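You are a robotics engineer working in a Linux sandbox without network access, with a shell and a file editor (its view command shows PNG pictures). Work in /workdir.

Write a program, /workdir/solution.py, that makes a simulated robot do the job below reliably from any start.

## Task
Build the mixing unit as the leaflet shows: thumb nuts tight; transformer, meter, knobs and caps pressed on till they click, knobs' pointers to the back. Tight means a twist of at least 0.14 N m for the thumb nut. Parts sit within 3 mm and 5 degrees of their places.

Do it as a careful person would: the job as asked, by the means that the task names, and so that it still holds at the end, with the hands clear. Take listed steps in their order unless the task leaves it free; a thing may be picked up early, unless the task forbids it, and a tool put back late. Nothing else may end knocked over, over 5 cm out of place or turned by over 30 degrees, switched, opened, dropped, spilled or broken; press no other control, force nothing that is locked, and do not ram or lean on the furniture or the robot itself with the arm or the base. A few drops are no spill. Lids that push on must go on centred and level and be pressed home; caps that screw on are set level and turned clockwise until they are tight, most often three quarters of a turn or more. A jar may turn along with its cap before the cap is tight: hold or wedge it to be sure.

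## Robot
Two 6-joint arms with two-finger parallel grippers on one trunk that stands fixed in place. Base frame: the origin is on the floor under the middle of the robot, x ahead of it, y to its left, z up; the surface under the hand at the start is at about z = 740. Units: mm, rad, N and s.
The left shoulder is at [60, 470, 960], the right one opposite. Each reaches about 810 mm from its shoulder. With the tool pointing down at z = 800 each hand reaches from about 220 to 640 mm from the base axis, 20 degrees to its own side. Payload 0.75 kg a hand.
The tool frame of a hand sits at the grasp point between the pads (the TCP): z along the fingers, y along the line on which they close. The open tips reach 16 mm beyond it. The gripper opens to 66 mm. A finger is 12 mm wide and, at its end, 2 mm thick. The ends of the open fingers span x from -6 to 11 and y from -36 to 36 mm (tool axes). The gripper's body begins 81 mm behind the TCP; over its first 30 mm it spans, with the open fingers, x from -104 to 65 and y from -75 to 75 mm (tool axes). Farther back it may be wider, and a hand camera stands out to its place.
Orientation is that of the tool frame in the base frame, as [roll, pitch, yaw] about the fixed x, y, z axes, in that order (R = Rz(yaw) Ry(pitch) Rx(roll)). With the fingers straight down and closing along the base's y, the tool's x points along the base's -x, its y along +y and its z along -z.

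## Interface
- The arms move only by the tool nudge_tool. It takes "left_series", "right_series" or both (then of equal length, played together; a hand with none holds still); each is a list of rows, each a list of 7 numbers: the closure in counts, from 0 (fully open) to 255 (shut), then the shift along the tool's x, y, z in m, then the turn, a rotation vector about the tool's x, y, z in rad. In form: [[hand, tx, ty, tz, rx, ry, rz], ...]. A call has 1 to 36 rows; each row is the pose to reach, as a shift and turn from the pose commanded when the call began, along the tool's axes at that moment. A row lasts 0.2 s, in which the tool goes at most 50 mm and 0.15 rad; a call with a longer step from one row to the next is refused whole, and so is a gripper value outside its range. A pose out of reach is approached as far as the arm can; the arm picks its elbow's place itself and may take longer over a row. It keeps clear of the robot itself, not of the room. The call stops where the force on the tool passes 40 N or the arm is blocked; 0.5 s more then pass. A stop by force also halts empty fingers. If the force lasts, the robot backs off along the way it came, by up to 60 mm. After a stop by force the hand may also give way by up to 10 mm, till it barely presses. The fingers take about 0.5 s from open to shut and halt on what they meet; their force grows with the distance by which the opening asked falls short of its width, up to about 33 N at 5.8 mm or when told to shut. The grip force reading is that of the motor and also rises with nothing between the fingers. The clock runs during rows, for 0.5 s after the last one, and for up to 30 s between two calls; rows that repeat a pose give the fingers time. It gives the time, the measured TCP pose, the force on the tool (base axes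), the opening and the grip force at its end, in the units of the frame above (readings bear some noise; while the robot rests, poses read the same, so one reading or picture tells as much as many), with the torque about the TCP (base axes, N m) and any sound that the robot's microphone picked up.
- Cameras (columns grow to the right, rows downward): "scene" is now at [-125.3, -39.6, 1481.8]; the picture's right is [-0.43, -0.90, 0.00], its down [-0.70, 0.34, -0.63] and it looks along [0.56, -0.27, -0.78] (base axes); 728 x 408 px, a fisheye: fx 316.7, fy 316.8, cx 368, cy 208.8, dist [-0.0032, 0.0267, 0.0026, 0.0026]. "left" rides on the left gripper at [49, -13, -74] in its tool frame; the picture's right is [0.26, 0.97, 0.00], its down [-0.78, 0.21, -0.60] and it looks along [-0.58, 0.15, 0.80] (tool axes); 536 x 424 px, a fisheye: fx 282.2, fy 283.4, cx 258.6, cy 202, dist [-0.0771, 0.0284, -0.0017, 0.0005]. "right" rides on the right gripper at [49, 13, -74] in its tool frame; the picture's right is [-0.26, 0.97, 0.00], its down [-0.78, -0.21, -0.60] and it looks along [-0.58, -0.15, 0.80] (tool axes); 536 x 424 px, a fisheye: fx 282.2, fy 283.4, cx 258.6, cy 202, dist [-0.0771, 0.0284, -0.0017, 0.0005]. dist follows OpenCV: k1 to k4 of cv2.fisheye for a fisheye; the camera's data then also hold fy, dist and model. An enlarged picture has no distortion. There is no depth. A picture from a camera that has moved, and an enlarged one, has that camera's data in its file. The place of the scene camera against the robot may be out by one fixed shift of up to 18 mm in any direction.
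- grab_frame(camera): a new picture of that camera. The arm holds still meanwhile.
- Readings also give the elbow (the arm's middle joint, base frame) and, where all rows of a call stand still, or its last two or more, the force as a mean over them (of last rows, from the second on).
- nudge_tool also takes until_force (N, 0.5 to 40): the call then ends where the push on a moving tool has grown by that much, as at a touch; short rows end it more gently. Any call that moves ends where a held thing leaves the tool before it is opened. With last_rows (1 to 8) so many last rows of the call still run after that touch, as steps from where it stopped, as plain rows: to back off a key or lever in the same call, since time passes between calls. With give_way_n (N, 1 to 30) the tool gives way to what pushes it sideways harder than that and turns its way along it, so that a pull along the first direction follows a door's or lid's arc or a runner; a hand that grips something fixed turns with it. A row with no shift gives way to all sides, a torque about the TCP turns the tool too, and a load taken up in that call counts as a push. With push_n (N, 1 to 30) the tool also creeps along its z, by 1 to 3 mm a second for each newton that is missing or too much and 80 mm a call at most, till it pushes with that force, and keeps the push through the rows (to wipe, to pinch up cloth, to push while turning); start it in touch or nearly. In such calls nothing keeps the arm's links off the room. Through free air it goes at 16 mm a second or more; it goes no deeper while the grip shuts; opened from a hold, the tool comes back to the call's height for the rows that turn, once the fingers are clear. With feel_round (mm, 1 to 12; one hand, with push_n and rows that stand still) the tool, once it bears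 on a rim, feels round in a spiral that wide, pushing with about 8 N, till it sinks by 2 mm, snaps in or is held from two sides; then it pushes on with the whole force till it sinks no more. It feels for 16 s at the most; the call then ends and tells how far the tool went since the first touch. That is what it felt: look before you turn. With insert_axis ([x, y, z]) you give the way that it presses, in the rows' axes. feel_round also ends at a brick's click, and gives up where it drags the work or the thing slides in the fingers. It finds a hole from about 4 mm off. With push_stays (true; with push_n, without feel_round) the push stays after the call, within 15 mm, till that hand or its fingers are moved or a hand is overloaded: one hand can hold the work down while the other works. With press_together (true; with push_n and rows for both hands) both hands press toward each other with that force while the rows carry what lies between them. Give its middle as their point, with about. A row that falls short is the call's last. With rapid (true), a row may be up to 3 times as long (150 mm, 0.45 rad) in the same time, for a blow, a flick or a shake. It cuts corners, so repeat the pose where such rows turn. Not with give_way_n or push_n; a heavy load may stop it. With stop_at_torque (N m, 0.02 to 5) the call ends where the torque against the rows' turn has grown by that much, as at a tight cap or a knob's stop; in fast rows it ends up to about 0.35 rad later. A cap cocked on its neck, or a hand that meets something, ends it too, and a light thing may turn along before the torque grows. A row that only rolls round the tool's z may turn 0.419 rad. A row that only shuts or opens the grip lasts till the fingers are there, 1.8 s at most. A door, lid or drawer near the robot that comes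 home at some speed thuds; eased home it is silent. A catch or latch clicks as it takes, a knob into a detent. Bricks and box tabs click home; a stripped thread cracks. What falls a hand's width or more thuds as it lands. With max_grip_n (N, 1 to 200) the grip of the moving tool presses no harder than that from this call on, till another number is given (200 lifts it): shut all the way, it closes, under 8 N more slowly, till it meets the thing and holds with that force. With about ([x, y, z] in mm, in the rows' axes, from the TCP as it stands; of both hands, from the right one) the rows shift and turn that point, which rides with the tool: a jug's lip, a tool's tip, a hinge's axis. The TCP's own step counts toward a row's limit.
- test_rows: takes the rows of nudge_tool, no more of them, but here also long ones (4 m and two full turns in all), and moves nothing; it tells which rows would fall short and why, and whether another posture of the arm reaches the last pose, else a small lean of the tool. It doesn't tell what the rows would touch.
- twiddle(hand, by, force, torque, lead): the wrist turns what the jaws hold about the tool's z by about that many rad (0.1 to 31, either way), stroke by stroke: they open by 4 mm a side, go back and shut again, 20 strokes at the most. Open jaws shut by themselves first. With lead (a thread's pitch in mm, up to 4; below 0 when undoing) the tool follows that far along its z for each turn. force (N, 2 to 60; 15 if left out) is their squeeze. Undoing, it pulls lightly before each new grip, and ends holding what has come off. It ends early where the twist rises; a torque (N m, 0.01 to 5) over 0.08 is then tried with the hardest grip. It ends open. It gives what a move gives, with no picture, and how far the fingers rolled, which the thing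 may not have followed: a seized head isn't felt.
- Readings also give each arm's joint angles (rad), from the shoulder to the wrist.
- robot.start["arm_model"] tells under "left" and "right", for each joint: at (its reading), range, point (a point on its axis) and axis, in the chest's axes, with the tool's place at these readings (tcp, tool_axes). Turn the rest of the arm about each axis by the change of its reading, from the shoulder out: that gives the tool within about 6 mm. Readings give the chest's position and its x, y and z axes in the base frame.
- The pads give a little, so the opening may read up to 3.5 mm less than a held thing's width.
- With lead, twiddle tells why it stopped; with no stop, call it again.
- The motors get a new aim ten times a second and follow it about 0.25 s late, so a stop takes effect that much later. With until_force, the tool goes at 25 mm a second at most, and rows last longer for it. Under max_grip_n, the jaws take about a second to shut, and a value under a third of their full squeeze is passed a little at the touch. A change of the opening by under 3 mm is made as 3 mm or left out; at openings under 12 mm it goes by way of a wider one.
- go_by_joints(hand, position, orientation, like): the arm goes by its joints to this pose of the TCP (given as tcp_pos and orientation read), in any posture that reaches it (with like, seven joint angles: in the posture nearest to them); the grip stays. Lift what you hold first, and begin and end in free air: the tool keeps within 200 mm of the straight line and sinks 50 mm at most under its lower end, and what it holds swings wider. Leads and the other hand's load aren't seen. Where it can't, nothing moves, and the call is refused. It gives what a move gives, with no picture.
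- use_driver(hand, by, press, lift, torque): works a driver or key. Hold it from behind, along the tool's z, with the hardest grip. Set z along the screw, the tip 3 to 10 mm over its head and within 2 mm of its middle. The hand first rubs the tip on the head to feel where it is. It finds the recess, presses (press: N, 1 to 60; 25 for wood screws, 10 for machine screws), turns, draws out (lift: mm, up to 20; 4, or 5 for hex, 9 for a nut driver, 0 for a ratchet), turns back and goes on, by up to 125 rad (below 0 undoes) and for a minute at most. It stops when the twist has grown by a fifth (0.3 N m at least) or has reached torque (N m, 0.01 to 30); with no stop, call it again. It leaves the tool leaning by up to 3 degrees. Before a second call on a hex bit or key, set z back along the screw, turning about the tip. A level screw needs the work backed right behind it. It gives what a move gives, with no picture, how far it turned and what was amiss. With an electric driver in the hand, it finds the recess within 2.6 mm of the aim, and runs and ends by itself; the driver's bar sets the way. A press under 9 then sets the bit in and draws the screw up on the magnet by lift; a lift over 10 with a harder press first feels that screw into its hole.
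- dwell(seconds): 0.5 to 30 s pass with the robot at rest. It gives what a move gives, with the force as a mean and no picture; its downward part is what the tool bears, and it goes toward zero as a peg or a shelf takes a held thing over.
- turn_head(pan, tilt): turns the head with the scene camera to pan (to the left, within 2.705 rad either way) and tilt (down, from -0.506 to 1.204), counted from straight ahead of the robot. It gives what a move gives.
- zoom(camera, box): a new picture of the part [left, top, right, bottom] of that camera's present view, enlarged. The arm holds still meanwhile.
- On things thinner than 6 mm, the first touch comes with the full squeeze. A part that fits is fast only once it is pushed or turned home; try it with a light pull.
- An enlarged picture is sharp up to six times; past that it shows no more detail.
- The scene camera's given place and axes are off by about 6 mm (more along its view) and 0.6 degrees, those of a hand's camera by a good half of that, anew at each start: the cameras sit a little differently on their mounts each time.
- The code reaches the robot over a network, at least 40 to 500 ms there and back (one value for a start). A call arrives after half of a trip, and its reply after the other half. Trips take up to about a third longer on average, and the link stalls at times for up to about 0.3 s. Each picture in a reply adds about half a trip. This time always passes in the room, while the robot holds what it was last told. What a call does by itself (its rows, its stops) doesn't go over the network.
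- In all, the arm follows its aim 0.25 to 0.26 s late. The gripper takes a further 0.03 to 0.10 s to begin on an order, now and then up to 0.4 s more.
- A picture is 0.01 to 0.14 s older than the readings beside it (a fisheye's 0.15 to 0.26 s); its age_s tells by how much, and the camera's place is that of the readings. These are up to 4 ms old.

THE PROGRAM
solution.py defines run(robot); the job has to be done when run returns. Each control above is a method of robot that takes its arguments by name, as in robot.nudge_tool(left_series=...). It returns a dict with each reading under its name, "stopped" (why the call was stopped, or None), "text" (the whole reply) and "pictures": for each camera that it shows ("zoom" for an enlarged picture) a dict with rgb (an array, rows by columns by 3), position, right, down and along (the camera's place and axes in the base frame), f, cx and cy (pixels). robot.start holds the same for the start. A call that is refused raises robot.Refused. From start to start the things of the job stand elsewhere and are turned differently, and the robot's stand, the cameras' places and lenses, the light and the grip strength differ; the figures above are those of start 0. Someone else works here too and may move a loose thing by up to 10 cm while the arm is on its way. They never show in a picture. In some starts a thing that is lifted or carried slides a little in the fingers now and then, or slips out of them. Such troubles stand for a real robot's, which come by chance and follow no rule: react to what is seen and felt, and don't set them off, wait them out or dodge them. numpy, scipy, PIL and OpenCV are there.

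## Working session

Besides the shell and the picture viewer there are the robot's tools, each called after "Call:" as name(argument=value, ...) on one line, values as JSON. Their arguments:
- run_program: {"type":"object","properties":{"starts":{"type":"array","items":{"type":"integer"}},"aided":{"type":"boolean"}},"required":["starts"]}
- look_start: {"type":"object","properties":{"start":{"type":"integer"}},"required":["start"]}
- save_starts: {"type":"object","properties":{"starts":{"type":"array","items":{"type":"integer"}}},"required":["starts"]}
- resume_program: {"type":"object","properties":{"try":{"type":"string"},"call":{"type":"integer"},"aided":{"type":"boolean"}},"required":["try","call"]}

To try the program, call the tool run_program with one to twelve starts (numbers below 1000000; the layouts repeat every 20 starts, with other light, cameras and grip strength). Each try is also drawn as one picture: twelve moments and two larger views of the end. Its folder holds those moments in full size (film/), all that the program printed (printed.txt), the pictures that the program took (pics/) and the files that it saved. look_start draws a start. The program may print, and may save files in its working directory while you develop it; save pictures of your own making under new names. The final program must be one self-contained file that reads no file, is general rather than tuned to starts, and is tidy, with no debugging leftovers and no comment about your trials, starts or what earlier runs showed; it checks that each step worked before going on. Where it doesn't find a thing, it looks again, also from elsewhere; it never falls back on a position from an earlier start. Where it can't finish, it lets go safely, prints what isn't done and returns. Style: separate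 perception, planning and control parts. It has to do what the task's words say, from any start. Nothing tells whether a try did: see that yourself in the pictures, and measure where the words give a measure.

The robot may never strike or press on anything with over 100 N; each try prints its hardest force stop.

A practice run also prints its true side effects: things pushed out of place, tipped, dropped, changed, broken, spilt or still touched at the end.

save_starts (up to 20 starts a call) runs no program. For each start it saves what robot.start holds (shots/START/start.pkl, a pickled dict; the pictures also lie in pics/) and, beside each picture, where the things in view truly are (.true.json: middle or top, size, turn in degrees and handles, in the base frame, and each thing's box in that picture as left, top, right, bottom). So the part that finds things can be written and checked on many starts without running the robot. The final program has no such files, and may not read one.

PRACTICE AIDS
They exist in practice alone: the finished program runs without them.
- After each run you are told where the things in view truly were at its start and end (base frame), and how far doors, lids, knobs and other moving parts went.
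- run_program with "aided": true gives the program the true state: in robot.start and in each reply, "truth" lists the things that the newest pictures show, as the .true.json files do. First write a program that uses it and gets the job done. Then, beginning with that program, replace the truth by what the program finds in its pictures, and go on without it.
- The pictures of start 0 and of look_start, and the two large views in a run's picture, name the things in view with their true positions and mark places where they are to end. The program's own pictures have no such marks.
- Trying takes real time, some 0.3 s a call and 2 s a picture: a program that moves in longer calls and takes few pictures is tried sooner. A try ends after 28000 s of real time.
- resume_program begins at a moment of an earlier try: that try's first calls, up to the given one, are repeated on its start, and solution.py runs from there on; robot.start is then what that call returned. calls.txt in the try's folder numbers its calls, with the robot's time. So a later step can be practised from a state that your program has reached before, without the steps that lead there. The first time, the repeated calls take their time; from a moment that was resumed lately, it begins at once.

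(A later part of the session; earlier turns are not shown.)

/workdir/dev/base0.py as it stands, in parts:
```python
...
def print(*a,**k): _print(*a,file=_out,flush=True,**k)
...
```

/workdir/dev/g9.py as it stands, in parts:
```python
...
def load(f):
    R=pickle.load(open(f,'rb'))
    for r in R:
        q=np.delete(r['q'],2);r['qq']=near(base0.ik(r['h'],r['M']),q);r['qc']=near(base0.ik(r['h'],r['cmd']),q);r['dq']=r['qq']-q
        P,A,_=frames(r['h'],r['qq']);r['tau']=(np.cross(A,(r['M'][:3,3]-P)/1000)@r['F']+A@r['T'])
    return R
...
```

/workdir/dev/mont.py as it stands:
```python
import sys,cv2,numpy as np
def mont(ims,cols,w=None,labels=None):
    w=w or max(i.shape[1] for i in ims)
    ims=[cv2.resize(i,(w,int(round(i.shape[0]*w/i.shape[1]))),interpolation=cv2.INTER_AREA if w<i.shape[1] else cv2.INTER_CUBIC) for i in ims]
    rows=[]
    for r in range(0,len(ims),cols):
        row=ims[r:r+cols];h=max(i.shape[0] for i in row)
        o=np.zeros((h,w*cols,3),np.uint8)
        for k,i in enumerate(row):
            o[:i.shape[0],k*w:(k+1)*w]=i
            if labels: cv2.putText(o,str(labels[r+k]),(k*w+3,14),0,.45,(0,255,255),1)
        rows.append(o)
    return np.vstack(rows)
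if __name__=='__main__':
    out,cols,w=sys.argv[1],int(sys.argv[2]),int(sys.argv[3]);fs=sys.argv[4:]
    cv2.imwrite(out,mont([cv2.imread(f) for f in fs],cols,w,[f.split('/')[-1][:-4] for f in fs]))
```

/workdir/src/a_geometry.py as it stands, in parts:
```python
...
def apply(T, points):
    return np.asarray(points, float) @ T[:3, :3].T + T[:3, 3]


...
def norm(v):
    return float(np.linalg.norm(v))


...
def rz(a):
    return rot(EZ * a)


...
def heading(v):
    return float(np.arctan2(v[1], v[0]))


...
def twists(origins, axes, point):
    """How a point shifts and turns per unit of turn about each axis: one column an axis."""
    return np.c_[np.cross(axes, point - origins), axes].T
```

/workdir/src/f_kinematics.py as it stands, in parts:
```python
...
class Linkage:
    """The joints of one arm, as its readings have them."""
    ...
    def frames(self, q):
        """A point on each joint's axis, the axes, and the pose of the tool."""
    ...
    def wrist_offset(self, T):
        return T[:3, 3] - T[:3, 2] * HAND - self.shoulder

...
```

```bash
cd /workdir/dev; python3 - <<'E'
from lib import *
np.set_printoptions(precision=1,suppress=True,linewidth=200,formatter={'float':lambda v:f'{v:5.1f}'})
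R=pickle.load(open('../runs/013_start106/rec.pkl','rb'))
L=Linkage('right')
print('joint reading minus inverse', np.array([(np.delete(r[4],2)-r[2])*1e3 for r in R]).mean(0), np.array([(np.delete(r[4],2)-r[2])*1e3 for r in R]).std(0))
o,ax,T=L.frames(R[0][2]); J=twists(o,ax,apply(T,(0,0,12))); h=heading(T[:3,3]-L.shoulder); J=np.vstack([rz(-h)@J[:3],rz(-h)@J[3:]*1e3]); print(J[:3], norm(L.wrist_offset(T)))
for name in 'JNH':
    X=np.array([(r[2]-r[1]) for r in R if r[0]==name+'small']).reshape(2,10,6)
    for s in (0,1): print(name,s,X[s].mean(0)*1e3,X[s].std(0)*1e3,'cart',(X[s]@J.T).std(0))
E=[];W=[];tags=[]
for k,r in enumerate(R):
    if r[0].startswith(('rows','Jback')): E.append(r[2]-r[1]);W.append(np.sign(r[2]-R[k-1][2]));tags.append(r[0])
E=np.array(E);W=np.array(W);tags=np.array(tags)
res=np.zeros_like(E)
for j in range(6):
    A=np.c_[np.ones(len(E)),-W[:,j]];c=np.linalg.lstsq(A,E[:,j],rcond=None)[0];res[:,j]=E[:,j]-A@c;print(j,c*1e3)
for t in ('Jback','rows1','rows3','rows8'): print(t,np.sqrt(((res[tags==t]@J.T)**2).mean(0)))
E
```

```text
joint reading minus inverse [ -0.1   0.8  -1.0   0.2   0.9  -1.0] [  0.6   0.6   0.9   1.0   1.1   1.2]
[[  0.0 -112.9 -352.3  -0.4 -211.7   0.0]
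 [463.1  -0.1  -0.3 183.3  -0.4   0.0]
 [  0.0 -463.1 -272.7  -0.4  -7.7   0.0]] 465.98055329465933
J 0 [ -2.0   5.5   2.9  -2.9  -3.7  -0.0] [  0.7   1.0   1.2   2.0   0.9   1.1] cart [  0.4   0.3   0.3   1.7   1.5   1.0]
J 1 [  2.8  32.9   9.9   1.8   3.1   2.1] [  1.4   1.7   1.8   1.3   3.0   2.5] cart [  0.7   0.6   0.8   1.1   3.9   1.0]
N 0 [ -2.0   9.0  -1.9  -2.0  -0.1  -3.2] [  0.7   1.3   1.8   0.9   2.0   1.2] cart [  0.6   0.2   0.6   0.8   2.5   0.8]
N 1 [  1.7  34.1   5.3   2.8   5.8  -2.2] [  1.2   1.6   3.2   0.8   2.0   2.3] cart [  0.8   0.5   0.7   0.7   2.0   1.2]
H 0 [ -2.2  10.1  -2.3  -1.5   0.5  -0.6] [  0.6   1.1   1.7   1.7   1.2   2.5] cart [  0.7   0.2   0.7   1.5   2.6   3.0]
H 1 [  1.6  39.1  -0.4   1.9   7.7  -1.1] [  1.0   1.0   3.3   1.0   3.3   1.5] cart [  0.6   0.4   0.8   0.9   1.8   0.7]
0 [  0.3   2.5]
1 [ 20.3  11.8]
2 [  7.9   5.8]
3 [ -0.4   2.4]
4 [  0.3   3.5]
5 [  0.4   2.3]
Jback [  1.4   0.7   4.1   2.3  10.6   2.9]
rows1 [  0.6   0.6   1.5   1.8   3.7   2.5]
rows3 [  1.0   0.4   1.6   1.7   6.1   2.5]
rows8 [  0.5   0.7   1.6   2.0   5.8   1.7]
```

```bash
cd /workdir && cat src/d_vision.py
```

```text
# =====================================================================================
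# Perception: pictures, and fitting the edges of a known shape to them
# =====================================================================================


FISHEYE_FIELD = 1.0
DIRECTIONS = 12
CHANCE = 0.4


class Picture:
    """One picture, with its lens and the pose of its camera in the frame of the work in hand."""

    def __init__(self, data, camera):
        self.rgb = np.asarray(data["rgb"])
        self.size = np.array(self.rgb.shape[1::-1])
        self.f = np.array([data["f"], data.get("fy", data["f"])], float)
        self.centre = np.array([data["cx"], data["cy"]], float)
        self.dist = np.asarray(data["dist"], float) if data.get("model") == "fisheye" else None
        self.camera = camera
        self.blockers = []
        self.tone = cv2.GaussianBlur(self.rgb.astype(np.float32), (0, 0), 0.9)
        self.even = np.sqrt(self.tone + 10) * 20
        slope = np.linalg.norm(self.even[::4, 2::4] - self.even[::4, :-2:4], axis=2) / 2
        self.grain = max(0.8, float(np.median(slope)))

    @cached_property
    def crests(self):
        """For each direction of an edge, how near each pixel is to the crest of one, 0 to 1."""
        offsets = np.dstack(np.meshgrid(*[np.arange(-4.0, 5)] * 2))
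        strengths, tops = [], []
        for normal in np.arange(DIRECTIONS) * np.pi / DIRECTIONS:
            across, along = np.moveaxis(offsets @ rz(normal)[:2, :2], 2, 0)
            kernel = across * np.exp(-across ** 2 / 1.0 - along ** 2 / 10)
            slope = cv2.filter2D(self.even, -1, kernel / (kernel * across).sum())
            strengths.append(np.sqrt(cv2.transform(slope * slope, np.ones((1, 3)))))
            tops.append(cv2.dilate(strengths[-1], np.uint8((np.abs(along) < 0.6) & (np.abs(across) < 1.6))))
        strengths = np.array(strengths)
        crest = (strengths > 0.92 * np.array(tops)) & (strengths > 0.85 * strengths.max(0))
        sureness = crest * np.sqrt(np.clip((strengths / self.grain - 1.5) / 10, 0, 1))
        return np.array([cv2.GaussianBlur(cv2.dilate(layer, np.ones((3, 3))), (0, 0), 1.2) for layer in sureness])

    def _bend(self, theta):
        t2 = theta * theta
        k = self.dist
        return 1 + t2 * (k[0] + t2 * (k[1] + t2 * (k[2] + t2 * k[3])))

    def project(self, points):
        P = (np.asarray(points, float) - self.camera[:3, 3]) @ self.camera[:3, :3]
        if self.dist is None:
            return self.centre + self.f * P[..., :2] / np.maximum(P[..., 2:], 1e-3)
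        r = np.linalg.norm(P[..., :2], axis=-1, keepdims=True) + 1e-9
        theta = np.minimum(np.arctan2(r, P[..., 2:]), 1.6)
        return self.centre + self.f * P[..., :2] / r * theta * self._bend(theta)

    def rays(self, pixels):
        a = (np.asarray(pixels, float) - self.centre) / self.f
        if self.dist is None:
            d = unit(np.concatenate([a, np.ones_like(a[..., :1])], -1))
        else:
            bent = np.linalg.norm(a, axis=-1, keepdims=True) + 1e-9
            theta = bent
            for _ in range(10):
                theta = bent / self._bend(theta)
            d = np.concatenate([a / bent * np.sin(theta), np.cos(theta)], -1)
        return d @ self.camera[:3, :3].T

    def on_level(self, pixels, z):
        d = self.rays(pixels)
        return self.camera[:3, 3] + d * (z - self.camera[2, 3]) / d[..., 2:]

    def inside(self, pixels, margin=3):
        ok = ((pixels > margin) & (pixels < self.size - 1 - margin)).all(-1)
        if self.dist is not None:
            ok &= np.linalg.norm((pixels - self.centre) / self.f, axis=-1) < FISHEYE_FIELD
        return ok

    def sample(self, pixels, image=None):
        image = self.tone if image is None else image
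        flat = np.asarray(pixels, np.float32).reshape(-1, 2)
        width = 1024
        padded = np.zeros((-(-len(flat) // width) * width, 2), np.float32)
        padded[:len(flat)] = flat
        if not len(flat):
            return np.zeros((*np.shape(pixels)[:-1], 3), np.float32)
        out = cv2.remap(image, padded.reshape(-1, width, 2), None, cv2.INTER_LINEAR,
                        borderMode=cv2.BORDER_REPLICATE)
        return out.reshape(-1, 3)[:len(flat)].reshape(*np.shape(pixels)[:-1], 3).astype(np.float32)

    def sees(self, points):
        """Which points are in the frame and not behind one of the picture's blockers."""
        ok = self.inside(self.project(points))
        for shape, T, margin in self.blockers:
            back = inv(T)
            ok[ok] = ~shape.hides(apply(back, points[ok]), apply(back, self.camera[:3, 3]), margin)
        return ok


class Cutout(Picture):
    """The surroundings of a point in a picture, redrawn without distortion at so many pixels a mm."""

    def __init__(self, source, point, width, scale):
        eye, axes = source.camera[:3, 3], source.camera[:3, :3]
        scale = min(scale, 1.6 * source.f[0] / norm(point - eye))
        n, f = int(width * scale), scale * norm(point - eye)
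        camera = pose(turn_onto(axes[:, 2], point - eye) @ axes, eye)
        steps = (np.arange(2 * n) / 2 - 0.25 - n / 2) / f
        pixels = source.project(apply(camera, np.dstack([*np.meshgrid(steps, steps), np.ones((2 * n, 2 * n))])))
        fine = cv2.remap(source.rgb, pixels.astype(np.float32), None, cv2.INTER_LINEAR, borderMode=cv2.BORDER_REPLICATE)
        super().__init__(dict(rgb=cv2.resize(fine, (n, n), interpolation=cv2.INTER_AREA), f=f, cx=n / 2, cy=n / 2), camera)
        self.source, self.scale = source, scale

    def sees(self, points):
        return self.inside(self.project(points)) & self.source.sees(points)


class Outline:
    """The edge points of a shape that one picture should show when the shape is at a pose."""

    def __init__(self, shape, T, picture, most=700):
        eye = apply(inv(T), picture.camera[:3, 3])
        points = shape.edge_points(eye)
        facing = shape.rows[:, 6:9]
        ok = ~facing.any(1) | ((unit(eye - points) * facing).sum(1) > 0.1)
        ok[ok] = picture.sees(apply(T, points[ok]))
        index = np.flatnonzero(ok)
        if len(index) > 2 * most:
            index = index[np.linspace(0, len(index) - 1, 2 * most).astype(int)]
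        self.index = index[~shape.hides(points[index], eye)]
        self.points = points[self.index]
        self.weights = shape.rows[self.index, 10]
        self.picture = picture
        self.pixels = picture.project(apply(T, self.points))
        ahead = picture.project(apply(T, self.points + 0.1 * shape.rows[self.index, 3:6]))
        self.along = unit(ahead - self.pixels)
        self.lengths = shape.step * np.linalg.norm(np.cross(unit(self.points - eye), shape.rows[self.index, 3:6]), axis=1)
        self.normals = self.along[:, ::-1] * (1, -1)

    def find_edges(self, reach, keep=3):
        """Looks across the outline for edges: their offsets in pixels and how sure each is, 0 to 1."""
        s = np.arange(-reach - 3, reach + 4, dtype=float)
        across = self.pixels[:, None] + s[:, None] * self.normals[:, None]
        profile = sum(self.picture.sample(across + k * self.along[:, None]) for k in (-2, 0, 2)) / 3
        slopes = (profile[:, 2:] - profile[:, :-2]) / 2
        slope = np.linalg.norm(slopes, axis=2) + 1e-6
        left, mid, right = slope[:, 1:-3], slope[:, 2:-2], slope[:, 3:-1]
        sharpness = np.clip(3.2 - 4 * np.minimum(slope[:, :-4], slope[:, 4:]) / mid, 0.15, 1)
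        strength = np.linalg.norm(slopes[:, 2:-2] * 10 / np.sqrt(profile[:, 3:-3] + 10), axis=2)
        strength *= (mid > left) & (mid >= right) & (strength > 0.25 * strength.max(1, keepdims=True))
        offset = s[3:-3] + np.clip((left - right) / (2 * (left - 2 * mid + right) - 1e-6), -0.5, 0.5)
        best = np.argsort(-strength, 1)[:, :keep]
        self.offsets = np.take_along_axis(offset, best, 1)
        self.sureness = np.take_along_axis(sharpness * np.clip((strength / self.picture.grain - 1.5) / 3, 0, 1), best, 1)

    def misfit(self, T, scale):
        """Distance from each point to the edge that suits it best, and its robust weight."""
        moved = ((self.picture.project(apply(T, self.points)) - self.pixels) * self.normals).sum(1)
        errors = self.offsets - moved[:, None]
        merit = self.sureness * np.maximum(0, 1 - (errors / scale) ** 2) ** 2
        pick = (np.arange(len(moved)), merit.argmax(1))
        return errors[pick], merit[pick]

    def jacobian(self, T, pivot):
        P = apply(T, self.points)
        here = self.picture.project(P)
        G = np.stack([((self.picture.project(P + 0.01 * e) - here) * self.normals).sum(1) * 100
                      for e in np.eye(3)], 1)
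        return np.c_[G, np.cross(P - pivot, G)]

    def shift_scores(self, shifts):
        """How well the outline lies on edges of its own direction when slid about in the picture."""
        layer = np.round(np.arctan2(*self.normals.T[::-1]) / np.pi * DIRECTIONS).astype(int) % DIRECTIONS
        x, y = (np.clip(np.round(self.pixels[:, i] + shifts[:, i, None]).astype(int), 0, self.picture.size[i] - 1)
                for i in (0, 1))
        return (self.picture.crests[layer, y, x] - CHANCE) @ (self.weights * self.lengths)


class Fit:
    """A fitted pose, the share of its outline that lies on edges, and its standard errors."""

    def __init__(self, T, score, count, covariance):
        self.T, self.score, self.count, self.covariance = T, score, count, covariance
        self.sigma = np.sqrt(np.diag(covariance))


def fit_edges(shape, T, pictures, sigma, reaches=(12, 7, 4, 3), pivot=None, prior=None, most=700):
    """Moves the shape till its edges lie on those of the pictures.

    sigma holds the standard errors of the prior pose: three shifts, then three turns about the pivot.
    """
    prior = T if prior is None else prior
    pivot = prior[:3, 3] if pivot is None else pivot
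    anchor = apply(inv(prior), pivot)
    stiffness = np.diag(1 / np.asarray(sigma, float) ** 2)
    H = stiffness
    for reach in reaches:
        outlines = [o for o in (Outline(shape, T, p, most) for p in pictures) if len(o.index)]
        if not outlines:
            return Fit(T, 0.0, 0, np.linalg.inv(stiffness))
        for o in outlines:
            o.find_edges(reach)
        for scale in np.maximum(np.array([1.3, 1.0, 0.8, 0.6]) * reach, 1.6):
            pivot = apply(T, anchor)
            H = stiffness.copy()
            b = -stiffness @ np.r_[pivot - apply(prior, anchor), rotvec(T @ inv(prior))]
            for o in outlines:
                errors, merit = o.misfit(T, scale)
                J = o.jacobian(T, pivot)
                w = merit * o.weights / (0.6 * scale) ** 2
                H += J.T @ (J * w[:, None])
                b += J.T @ (w * errors)
            step = np.linalg.solve(H, b)
            T = shifted(turned(T, rot(step[3:]), pivot), step[:3])
    merit = np.concatenate([o.misfit(T, 3.0)[1] for o in outlines])
    weights = np.concatenate([o.weights for o in outlines])
    return Fit(T, float(merit @ weights / weights.sum()), len(merit), np.linalg.inv(H))


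def slide_to_edges(shape, T, picture, reach, keep=3, most=150):
    """Poses near T, turned about the camera, at which the outline lies best on edges."""
    outline = Outline(shape, T, picture, most)
    if len(outline.index) < 10:
        return [T]
    stride = max(1.5, reach / 22)
    steps = np.arange(-reach, reach + 0.1, stride)
    shifts = np.stack(np.meshgrid(steps, steps), -1).reshape(-1, 2)
    scores = cv2.GaussianBlur(outline.shift_scores(shifts).reshape(len(steps), -1), (0, 0), 0.8)
    peaks = np.flatnonzero(scores == cv2.dilate(scores, np.ones((5, 5))))
    middle = outline.pixels.mean(0)
    return [turned(T, turn_onto(picture.rays(middle), picture.rays(middle + shifts[i])), picture.camera[:3, 3])
            for i in peaks[np.argsort(-scores.ravel()[peaks])][:keep]]


def locate(shape, T, pictures, sigma, reach=10, rolls=(0.0,), pivot=None):
    """The best fit of a shape that lies within about reach pixels of T in the first picture."""
    first = pictures[0]
    view = unit(T[:3, 3] - first.camera[:3, 3])
    fits = [fit_edges(shape, start, [first], sigma, (7, 4, 3), pivot, T, most=300) for roll in rolls
            for start in slide_to_edges(shape, turned(T, rot(view * roll), T[:3, 3]), first, reach, keep=2)]
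    return fit_edges(shape, max(fits, key=lambda f: f.score).T, pictures, sigma, (6, 4, 3), pivot, T)


def distinct(poses, keep, shift, turn):
    """The first poses that differ from each other by more than this shift or this turn."""
    kept = []
    for T in poses:
        if len(kept) < keep and all((np.array(gap(T, other)) > (shift, turn)).any() for other in kept):
            kept.append(T)
    return kept


def rectangles_in(picture, level, size, around, span, keep=4, cell=3.0):
    """Level poses at which a rectangle of this size has edges along all of its sides."""
    n = int(span / cell)
    steps = np.arange(-n, n + 1) * cell
    plan = np.dstack([*np.meshgrid(steps + around[0], steps + around[1]), np.full((len(steps),) * 2, level)])
    pixels = picture.project(plan)
    view = np.sqrt(picture.sample(pixels) + 10).astype(np.float32)
    valid = picture.inside(pixels)[..., None]
    gx, gy = (cv2.Sobel(view, cv2.CV_32F, i, 1 - i) * valid for i in (1, 0))
    tensor = np.dstack([(gx * gx).sum(2), 2 * (gx * gy).sum(2), (gy * gy).sum(2)])
    a, b = (int(round(side / cell / 2)) for side in size)
    found = []
    for yaw in np.arange(-np.pi / 2, np.pi / 2, min(2.0 / max(a, b), 3 * DEG)):
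        c, s = np.cos(yaw), np.sin(yaw)
        spin = cv2.getRotationMatrix2D((n, n), yaw / DEG, 1)
        t = cv2.warpAffine(tensor, spin, tensor.shape[:2])
        excess = t @ np.float32([c * c - s * s, 2 * c * s, s * s - c * c])
        ends, sides = (np.minimum(np.sqrt(np.maximum(sign * excess, 0)), 4.0) for sign in (1, -1))
        ends, sides = cv2.blur(ends, (3, 2 * b)), cv2.blur(sides, (2 * a, 3))
        score = np.sqrt(np.maximum([np.roll(ends, a, 1), np.roll(ends, -a, 1),
                                    np.roll(sides, b, 0), np.roll(sides, -b, 0)], 0)).sum(0)
        for _ in range(keep):
            _, best, _, (column, row) = cv2.minMaxLoc(score)
            found.append((best, pose(rz(yaw), rz(yaw) @ (steps[column], steps[row], 0) + (*around[:2], level))))
            cv2.circle(score, (column, row), 4, 0.0, -1)
    return distinct([T for _, T in sorted(found, key=lambda item: -item[0])], keep, 15, 0.2)
```

```bash
cd /workdir && cat src/j_parts.py dev/h7.py; sed -n 1,108p src/b_shape.py | grep -n "def \|\"\"\"" 
```

```text
# =====================================================================================
# Perception: finding the small parts, and telling what they are and how they lie
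# =====================================================================================

HUES = {"red": (-70, 11), "orange": (11, 37), "yellow": (37, 80), "green": (80, 180), "blue": (180, 290)}


class Part:
    """A small part as last seen. Its margins tell how sure it is which end is its top, and where it points."""

    def __init__(self, kind, colour, T, score=0.0, merit=0.0):
        self.kind, self.colour, self.T, self.score, self.merit = kind, colour, T, score, merit
        self.end_margin = self.spin_margin = 0.0

    @property
    def centre(self):
        return apply(self.T, self.kind.middle)

    @property
    def tilt(self):
        return angle_between(self.T[:3, 2], EZ)

    @property
    def name(self):
        return f"{self.colour} {self.kind.name}" if self.kind in (KNOB, CAP) else self.kind.name


def beyond_mat(mat, points):
    """How far points lie outside the mat's edges, along its length and its width."""
    return np.abs(apply(inv(mat), points)[..., :2]) - np.array(MAT_SIZE) / 2


def ground_level(mat, points, margin=0.0):
    return np.where(beyond_mat(mat, points).max(-1) < margin, MAT_TOP, TABLE_TOP)


def settled(kind, T, eye, mat):
    """The pose, slid along the line of sight, at which a part rests on the mat or the table."""
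    ray = unit(eye - apply(T, kind.middle))
    for _ in range(2):
        skin = apply(T, kind.skin)
        T = shifted(T, ray * (ground_level(mat, skin, -2.0) - skin[:, 2]).max() / ray[2])
    return T


def resting_turns(kind, mat, point):
    """The turns in which a part may rest at a point: level, or slanting from an edge of the mat nearby."""
    level = [rz(yaw) @ R for R in kind.resting_turns()
             for yaw in np.arange(0, np.pi, 12 * DEG)[:1 if kind.is_round and abs(R[2, 2]) > 0.5 else None]]
    turns = list(level)
    side = np.sign(apply(inv(mat), point))
    for axis, beyond in enumerate(beyond_mat(mat, point)):
        if -6 < beyond < 22:
            edge = np.cross(EZ, side[axis] * mat[:3, axis])
            turns += [rot(edge * slant * DEG) @ R for slant in (18, 38) for R in level]
    return turns


def colour_at(picture, kind, T):
    """The name of the colour that a part shows on its upper side."""
    top = np.r_[apply(T, kind.middle)[:2], apply(T, kind.skin)[:, 2].max() - 1]
    spots = top + grid(*[np.linspace(-5, 5, 7)] * 2, [0])
    rgb = np.median(picture.sample(picture.project(spots)), 0)
    hue = cv2.cvtColor(rgb[None, None], cv2.COLOR_RGB2HSV)[0, 0, 0]
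    name = next(name for name, (low, high) in HUES.items() if (hue - low) % 360 < high - low)
    richness = np.ptp(rgb) / (rgb.max() + 1)
    if richness < 0.28:
        return "black" if rgb.max() < 190 else "yellow"
    return "black" if richness < 0.52 and rgb.max() < 150 and name in ("red", "orange") else name


def mark_evidence(shape, poses, picture):
    """For each pose, how many of the shape's marks show, less those that should show and do not."""
    light, dark, facing = (np.array([shape.marks[:, i] @ T[:3, :3].T + T[:3, 3] * (i < 2) for T in poses])
                           for i in range(3))
    squareness = np.clip(5 * (unit(picture.camera[:3, 3] - light) * facing).sum(2) - 0.7, 0, 1)
    squareness *= picture.sees(light.reshape(-1, 3)).reshape(squareness.shape)
    light, dark = (picture.sample(picture.project(spots)).min(2) for spots in (light, dark))
    contrast = (light - dark) / (light + dark + 20)
    return 3 * (squareness * (np.clip(contrast / 0.1 - 1, -1, 1) + 0.2 * contrast)).sum(1)


def evidence(shape, T, picture):
    """The length in mm of the shape's edges that a picture shows, less a share of those that it lacks."""
    outline = Outline(shape, T, picture)
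    if not len(outline.index):
        return 0.0
    outline.find_edges(3)
    found = outline.misfit(T, 3.0)[1]
    worth = (1 - CHANCE) * found * np.maximum(outline.weights, 1) - CHANCE * (1 - found) * outline.weights
    return worth @ outline.lengths + mark_evidence(shape, [T], picture)[0]


def both_ends(kind, T, picture):
    """For either end as the top: the spin that suits the marks best, and by what margin."""
    ends = []
    for turns in kind.turns:
        merits = mark_evidence(kind.shape, T @ turns, picture)
        best = turns[merits.argmax()]
        others = turns[:, :3, 0] @ best[:3, 0] < 0.85
        ends.append((T @ best, merits.max() - merits[others].max(initial=-99)))
    return ends


def rough_poses(kind, view, point, mat, reach):
    """The poses near a point at which the plain body of a part lies best on edges."""
    steps = np.linspace(-reach, reach, 23) * view.scale
    shifts = grid(steps, steps)
    found = []
    for R in resting_turns(kind, mat, point):
        T = settled(kind, pose(R, point - R @ kind.middle), view.camera[:3, 3], mat)
        outline = Outline(kind.plain, T, view)
        if len(outline.index) > 10:
            scores = outline.shift_scores(shifts)
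            aside = turn_onto(view.rays(view.centre), view.rays(view.centre + shifts[scores.argmax()]))
            found.append((scores.max(), turned(T, aside, view.camera[:3, 3])))
    return [T for _, T in sorted(found, key=lambda item: -item[0])[:12] if colour_at(view, kind, T) in kind.colours]


def refined(kind, T, view, mat, shape):
    T = settled(kind, T, view.camera[:3, 3], mat)
    lean = 0.004 if abs(T[2, 2]) > 0.9995 else 0.1
    return fit_edges(shape, T, [view], [3, 3, 0.7, lean, lean, 0.2], (6, 4, 3), apply(T, kind.middle))


def as_part(kind, T, view, mat):
    """The part whose plain body lies at T, the right way round."""
    parts = []
    for start, spin_margin in both_ends(kind, T, view):
        fit = refined(kind, start, view, mat, kind.shape)
        parts.append(Part(kind, colour_at(view, kind, fit.T), fit.T, fit.score, evidence(kind.shape, fit.T, view)))
        parts[-1].spin_margin = spin_margin
        parts[-1].merit -= 12 * (fit.T[2, 2] < -0.6)
    other, part = sorted(parts, key=lambda part: part.merit)
    part.end_margin = part.merit - other.merit
    return part


def recognise(picture, point, mat, expected=None):
    """The part that lies near a point, or None. In doubt it is of the expected kind."""
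    view = Cutout(picture, point, 92, 3.0)
    bodies = []
    for kind in KINDS:
        for T in distinct(rough_poses(kind, view, point, mat, 0.5 * kind.size.max() - 1), 4, 4, 0.45):
            T = refined(kind, T, view, mat, kind.plain).T
            bodies.append((evidence(kind.plain, T, view) + 12 * (kind is expected), kind, T))
    bodies.sort(key=lambda body: -body[0])
    parts = [as_part(kind, T, view, mat) for kind in KINDS
             for T in distinct([T for merit, k, T in bodies if k is kind and merit > bodies[0][0] - 25], 2, 2, 0.2)]
    return max((part for part in parts if part.colour in part.kind.colours),
               key=lambda part: part.merit + 12 * (part.kind is expected), default=None)


def spots_in(picture, mat, cell=2.0):
    """Places on the table at which something stands out from both the row and the column that it lies in."""
    xs, ys = np.arange(-270, 230, cell), np.arange(-540, 600, cell)
    plan = apply(mat, grid(xs, ys, [6])).reshape(len(ys), len(xs), 3)
    pixels = picture.project(plan)
    view = picture.sample(pixels, picture.even)
    oddness = np.minimum(*(np.linalg.norm(view - np.median([np.roll(view, 5 * k, axis) for k in range(-5, 6)], 0), axis=2)
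                           for axis in (0, 1)))
    oddness = cv2.GaussianBlur(np.clip(oddness - 12, 0, 50) * picture.inside(pixels), (0, 0), 6 / cell)
    peaks = (oddness == cv2.dilate(oddness, np.ones((9, 9)))) & (oddness > 7)
    points = plan[peaks][np.argsort(-oddness[peaks])]
    local = apply(inv(mat), points)[:, :2]
    return points[((local > TABLE_AREA[0]) & (local < TABLE_AREA[1])).all(1) & picture.sees(points + EZ * 6)]
exec(open('/workdir/dev/lib.py').read())
NM={'level meter':'meter','copper transformer':'transformer'}
class A:
    def __init__(s,n,q): s.linkage=Linkage(n);s.joints=q;s.opening=66;s.tool=s.linkage.forward(q)
ims=[];lab=[]
for s in map(int,sys.argv[2:]):
    k=pickle.load(open(glob.glob(f'/workdir/runs/01[01]_start{s}/keep.pkl')[0],'rb'));mat=k['mat']
    fx=[(FIXTURES[n][0],T) for n,T in k['fixtures'].items()]
    tr=[(NM.get(t['name'],t['name']),apply(k['W'],t['centre']),t['tilt']) for t in k['all'] if t['name'] in('thumb nut','gain knob','fader cap','level meter','copper transformer','master knob')]
    pics=[]
    if sys.argv[1]=='h':
        for d in k['tiles']:
            p=unplain(d);p.blockers=sum([arm_blockers(A(n,q)) for n,q in zip(('left','right'),k['joints'])],[]);pics.append(p)
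    else:
        for v in k['sweeps']:
            p=unplain(v['zoom' if sys.argv[1]=='z' else 'wide']);p.blockers=[(hand_shape(v['opening']),v['tool'],1.0)];pics.append(p)
    t0=time.time();found=[];n=0
    for p in pics: p.blockers+=[(sh,T,1.0) for sh,T in fx]
    for p in pics:
        for x in spots_in(p,mat):
            if nearest_first(pics,x)[0] is not p or distance_to(fx,x[None]-(0,0,6),20)<6 or distance_to([(q.kind.shape,q.T) for q in found],x[None])<4: continue
            n+=1;ps=[q for q in [recognise(p,x,mat)] if q]
            d=[norm((X-x)[:2]) for _,X,_ in tr];j=int(np.argmin(d));b=ps[0] if ps else None
            if d[j]<22:
                ok=b and b.kind.name==tr[j][0] and norm((b.centre-tr[j][1])[:2])<5
                if not ok or b.merit<30 or b.score<.65: print(s,tr[j][0],tr[j][2],f'd{d[j]:.0f}',[(q.name,round(q.merit),round(q.score,2),round(q.tilt/DEG)) for q in ps[:3]]);ims.append(overlay(Cutout(p,x,70,3),[(b.kind.shape,b.T)] if b else []));lab.append(s)
            elif b and b.score>.6 and not(b.kind is MASTER and b.merit>100): print(s,'  false',apply(inv(mat),x)[:2].round(),b.name,round(b.merit),round(b.score,2));ims.append(overlay(Cutout(p,x,70,3),[(b.kind.shape,b.T)] if b else []));lab.append(f'{s} false')
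            if b and b.score>.65: found.append(b)
    print(s,'seeds',n,'found',len(found),'missed',[(a,apply(inv(mat),X)[:2].round().tolist()) for a,X,_ in tr if min(norm((q.centre-X)[:2]) for q in found)>8] if sys.argv[1]=='h' else '',f'{time.time()-t0:.0f}s')
if ims: cv2.imwrite('/tmp/r22.png',mont(ims[:40],8,200,lab))
2:    """A rigid thing made of boxes, upright cylinders and convex blocks, with the edges that it shows."""
4:    def __init__(self, step):
13:    def _enclose(self, x, y, z0, z1, dx, dy):
17:    def _add(self, points, tangents, facing=(0, 0, 0), radius=0.0, weight=1.0):
22:    def line(self, a, b, **more):
27:    def loop(self, corners, **more):
31:    def rectangle(self, x, y, z, dx, dy, **more):
34:    def circle(self, x, y, z, diameter, **more):
40:    def box(self, x, y, z0, z1, dx, dy, edges="tsb", **more):
41:        """edges: t for those of the top, s for the upright ones, b for those of the bottom."""
49:    def cylinder(self, x, y, z0, z1, diameter, edges="tsb", **more):
57:    def mark(self, light, dark, facing):
58:        """Pairs of spots on a face, of which the first are the lighter."""
61:    def block(self, corners):
64:    def hides(self, points, eye, margin=-0.2):
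65:        """Which of the lines from the points to the eye pass through the shape, grown by the margin."""
90:    def distance(self, points):
91:        """Distance of each point from the boxes and cylinders; it is negative inside them."""
100:    def edge_points(self, eye):
101:        """All edge points, with the outlines of cylinders placed as seen from the eye."""
```

```bash
cd /workdir && cat src/b_shape.py; cat dev/e8.py | sed -n 1,42p | cut -c1-220
```

```text
class Shape:
    """A rigid thing made of boxes, upright cylinders and convex blocks, with the edges that it shows."""

    def __init__(self, step):
        self.step = step
        self.rows = np.zeros((0, 11))
        self.boxes = np.zeros((0, 6))
        self.cylinders = np.zeros((0, 5))
        self.blocks = []
        self.marks = np.zeros((0, 3, 3))
        self.bounds = np.array([[np.inf] * 3, [-np.inf] * 3])

    def _enclose(self, x, y, z0, z1, dx, dy):
        self.bounds = np.array([np.minimum(self.bounds[0], (x - dx / 2, y - dy / 2, z0)),
                                np.maximum(self.bounds[1], (x + dx / 2, y + dy / 2, z1))])

    def _add(self, points, tangents, facing=(0, 0, 0), radius=0.0, weight=1.0):
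        rows = np.zeros((len(points), 11))
        rows[:, :3], rows[:, 3:6], rows[:, 6:9], rows[:, 9], rows[:, 10] = points, tangents, facing, radius, weight
        self.rows = np.vstack([self.rows, rows])

    def line(self, a, b, **more):
        a, b = np.asarray(a, float), np.asarray(b, float)
        n = max(2, int(norm(b - a) / self.step + 0.537))
        self._add(a + (b - a) * ((np.arange(n) + 0.5) / n)[:, None], unit(b - a), **more)

    def loop(self, corners, **more):
        for a, b in zip(corners, np.roll(corners, -1, 0)):
            self.line(a, b, **more)

    def rectangle(self, x, y, z, dx, dy, **more):
        self.loop([(x + i * dx / 2, y + j * dy / 2, z) for i, j in ((1, 1), (-1, 1), (-1, -1), (1, -1))], **more)

    def circle(self, x, y, z, diameter, **more):
        n = max(10, int(np.pi * diameter / self.step + 0.537))
        a = np.arange(n) * 2 * np.pi / n
        out = np.c_[np.cos(a), np.sin(a), 0 * a]
        self._add((x, y, z) + out * diameter / 2, np.cross(EZ, out), **more)

    def box(self, x, y, z0, z1, dx, dy, edges="tsb", **more):
        """edges: t for those of the top, s for the upright ones, b for those of the bottom."""
        self._enclose(x, y, z0, z1, dx, dy)
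        self.boxes = np.vstack([self.boxes, [x, y, (z0 + z1) / 2, dx / 2, dy / 2, (z1 - z0) / 2]])
        for z in [z1] * ("t" in edges) + [z0] * ("b" in edges):
            self.rectangle(x, y, z, dx, dy, **more)
        for i, j in ((1, 1), (-1, 1), (-1, -1), (1, -1)) * ("s" in edges):
            self.line((x + i * dx / 2, y + j * dy / 2, z0), (x + i * dx / 2, y + j * dy / 2, z1), **more)

    def cylinder(self, x, y, z0, z1, diameter, edges="tsb", **more):
        self._enclose(x, y, z0, z1, diameter, diameter)
        self.cylinders = np.vstack([self.cylinders, [x, y, z0, z1, diameter / 2]])
        for z in [z1] * ("t" in edges) + [z0] * ("b" in edges):
            self.circle(x, y, z, diameter, **more)
        for side in (1, -1) * ("s" in edges):
            self.line((x, y, z0), (x, y, z1), radius=side * diameter / 2, **more)

    def mark(self, light, dark, facing):
        """Pairs of spots on a face, of which the first are the lighter."""
        self.marks = np.vstack([self.marks, np.stack(np.broadcast_arrays(light, dark, facing), 1)])

    def block(self, corners):
        self.blocks.append(ConvexHull(corners).equations)

    def hides(self, points, eye, margin=-0.2):
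        """Which of the lines from the points to the eye pass through the shape, grown by the margin."""
        d = eye - points
        d = np.where(np.abs(d) < 1e-6, 1e-6, d)
        hidden = np.zeros(len(points), bool)
        if len(self.boxes):
            offset = (self.boxes[:, :3] - points[:, None]) / d[:, None]
            half = np.abs((self.boxes[:, 3:] + margin) / d[:, None])
            hidden |= (np.maximum((offset - half).max(2), 0) < np.minimum((offset + half).min(2), 1)).any(1)
        if len(self.cylinders):
            c = self.cylinders
            offset = c[:, :2] - points[:, None, :2]
            dd = (d[:, :2] ** 2).sum(1)[:, None]
            mid = (offset * d[:, None, :2]).sum(2) / dd
            half2 = mid ** 2 - ((offset ** 2).sum(2) - (c[:, 4] + margin) ** 2) / dd
            half = np.sqrt(np.maximum(half2, 0))
            za, zb = ((z - points[:, 2:]) / d[:, 2:] for z in (c[:, 2] - margin, c[:, 3] + margin))
            enter = np.maximum(np.maximum(mid - half, np.minimum(za, zb)), 0)
            hidden |= (enter < np.minimum(np.minimum(mid + half, np.maximum(za, zb)), 1)).any(1)
        for faces in self.blocks:
            rate = d @ faces[:, :3].T
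            t = (margin - points @ faces[:, :3].T - faces[:, 3]) / np.where(np.abs(rate) < 1e-9, 1e-9, rate)
            enter, leave = np.where(rate < 0, t, 0).max(1), np.where(rate >= 0, t, 1).min(1)
            hidden |= np.maximum(enter, 0) < np.minimum(leave, 1)
        return hidden

    def distance(self, points):
        """Distance of each point from the boxes and cylinders; it is negative inside them."""
        b, c = self.boxes, self.cylinders
        P = points[:, None]
        beyond_box = np.abs(P - b[:, :3]) - b[:, 3:]
        beyond_cylinder = np.dstack([np.linalg.norm(P[..., :2] - c[:, :2], axis=2) - c[:, 4],
                                     np.maximum(c[:, 2] - P[..., 2], P[..., 2] - c[:, 3])])
        return np.hstack([np.linalg.norm(np.maximum(d, 0), axis=2) + np.minimum(d.max(2), 0)
                          for d in (beyond_box, beyond_cylinder)]).min(1)

    def edge_points(self, eye):
        """All edge points, with the outlines of cylinders placed as seen from the eye."""
        points, radius = self.rows[:, :3], self.rows[:, 9:10]
        to_eye = (eye - points) * (1, 1, 0)
        c = np.clip(np.abs(radius) / (np.linalg.norm(to_eye, axis=1, keepdims=True) + 1e-9), 0, 1)
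        u = unit(to_eye)
        return points + np.abs(radius) * c * u + radius * np.sqrt(1 - c * c) * np.cross(EZ, u)


def run(robot):
    robot = wrapped(robot); b = Bench(robot)
    b.draw_back()
    tiles = b.map_table(); keep = dict(tiles=[plain(p) for p in tiles], mat=b.mat, fixtures=b.fixtures, views=[], sweeps=[], joints=[a.joints for a in b.arms])
    all_truth = {(t['name'], tuple(t['centre'])): t for t in robot.start['truth']}
    def more(): all_truth.update({(t['name'], tuple(t['centre'])): t for t in robot.lasttruth})
    w = b.head.wide()
    for y in (-350, 150, 400):
        b.head.enlarged(w, apply(b.mat, (-90, y, 0)), 300); more()
    keep['truth'] = list(all_truth.values())
    for arm in b.arms: b.calibrate(arm)
    b.park(b.right)
    checkpoint('setup', b)
    tb = [t for t in keep['truth'] if t['name'] == 'circuit board'][0]; tp = [t for t in keep['truth'] if t['name'] == 'mixing unit panel'][0]
    a = (np.array(tb['centre']) * (1, 1, 0), np.array(tp['centre']) * (1, 1, 0)); c = (b.fixtures['board'][:3, 3] * (1, 1, 0), b.fixtures['panel'][:3, 3] * (1, 1, 0))
    R = rz(heading(c[1] - c[0]) - heading(a[1] - a[0])); W = pose(R, c[0] - R @ a[0]); keep['W'] = W
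    rng = np.random.default_rng(int(tb['centre'][0] + tb['centre'][1]))
    def look(X, dist, width, want=None):
        arm = b.left if X[1] > -20 else b.right; cam = b.camera[arm.name]; best = None
        for _ in range(600):
            T = view_pose(cam.mount, X, dist, tool_axes(rng.uniform(-np.pi, np.pi), rng.uniform(0, .5), rng.uniform(-np.pi, np.pi)), (30, 0, 16) if dist > 200 else (14, 0, 16))
            d = unit(apply(T, cam.mount[:3, 3]) - X); c = angle_between(d, EZ if want is None else want)
            if (best is None or c < best[0]) and T[2, 3] > 800 and is_free(arm, T, 66, b.obstacles(), 18): best = (c, T)
        if best is None: log('no view', X); return None
        try: b.travel(arm, best[1])
        except Exception as e: log('ERR', repr(e)); return None
        if arm.opening < 60: arm.open_to(66)
        w = cam.wide(); z = cam.enlarged(w, X, width)
        return dict(X=X, wide=plain(w), zoom=plain(z), tool=arm.tool, opening=arm.opening, truth=robot.lasttruth)
    for y in (-400, 400):
        v = look(apply(b.mat, (-110, y, 0)), 260, 260); more()
        if v: keep['sweeps'].append(v)
    todo = [t for t in all_truth.values() if t['name'] in ('thumb nut', 'gain knob', 'fader cap', 'level meter', 'copper transformer', 'master knob')]
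    for t in sorted(todo, key=lambda t: -t['centre'][1]):
        X = apply(W, t['centre'])
        if not t['tilt'] and t['name'] in ('thumb nut', 'gain knob', 'fader cap'): continue
        ax = rz(t['yaw'] * DEG) @ EY
        for want in ([unit(ax + EZ), unit(EZ - ax)] if t['tilt'] > 60 else [None]):
            v = look(X, 140, 75, want)
            if v: keep['views'].append(dict(v, t=t))
    keep['all'] = list(all_truth.values())
    dump('keep.pkl', keep); log('done')
```

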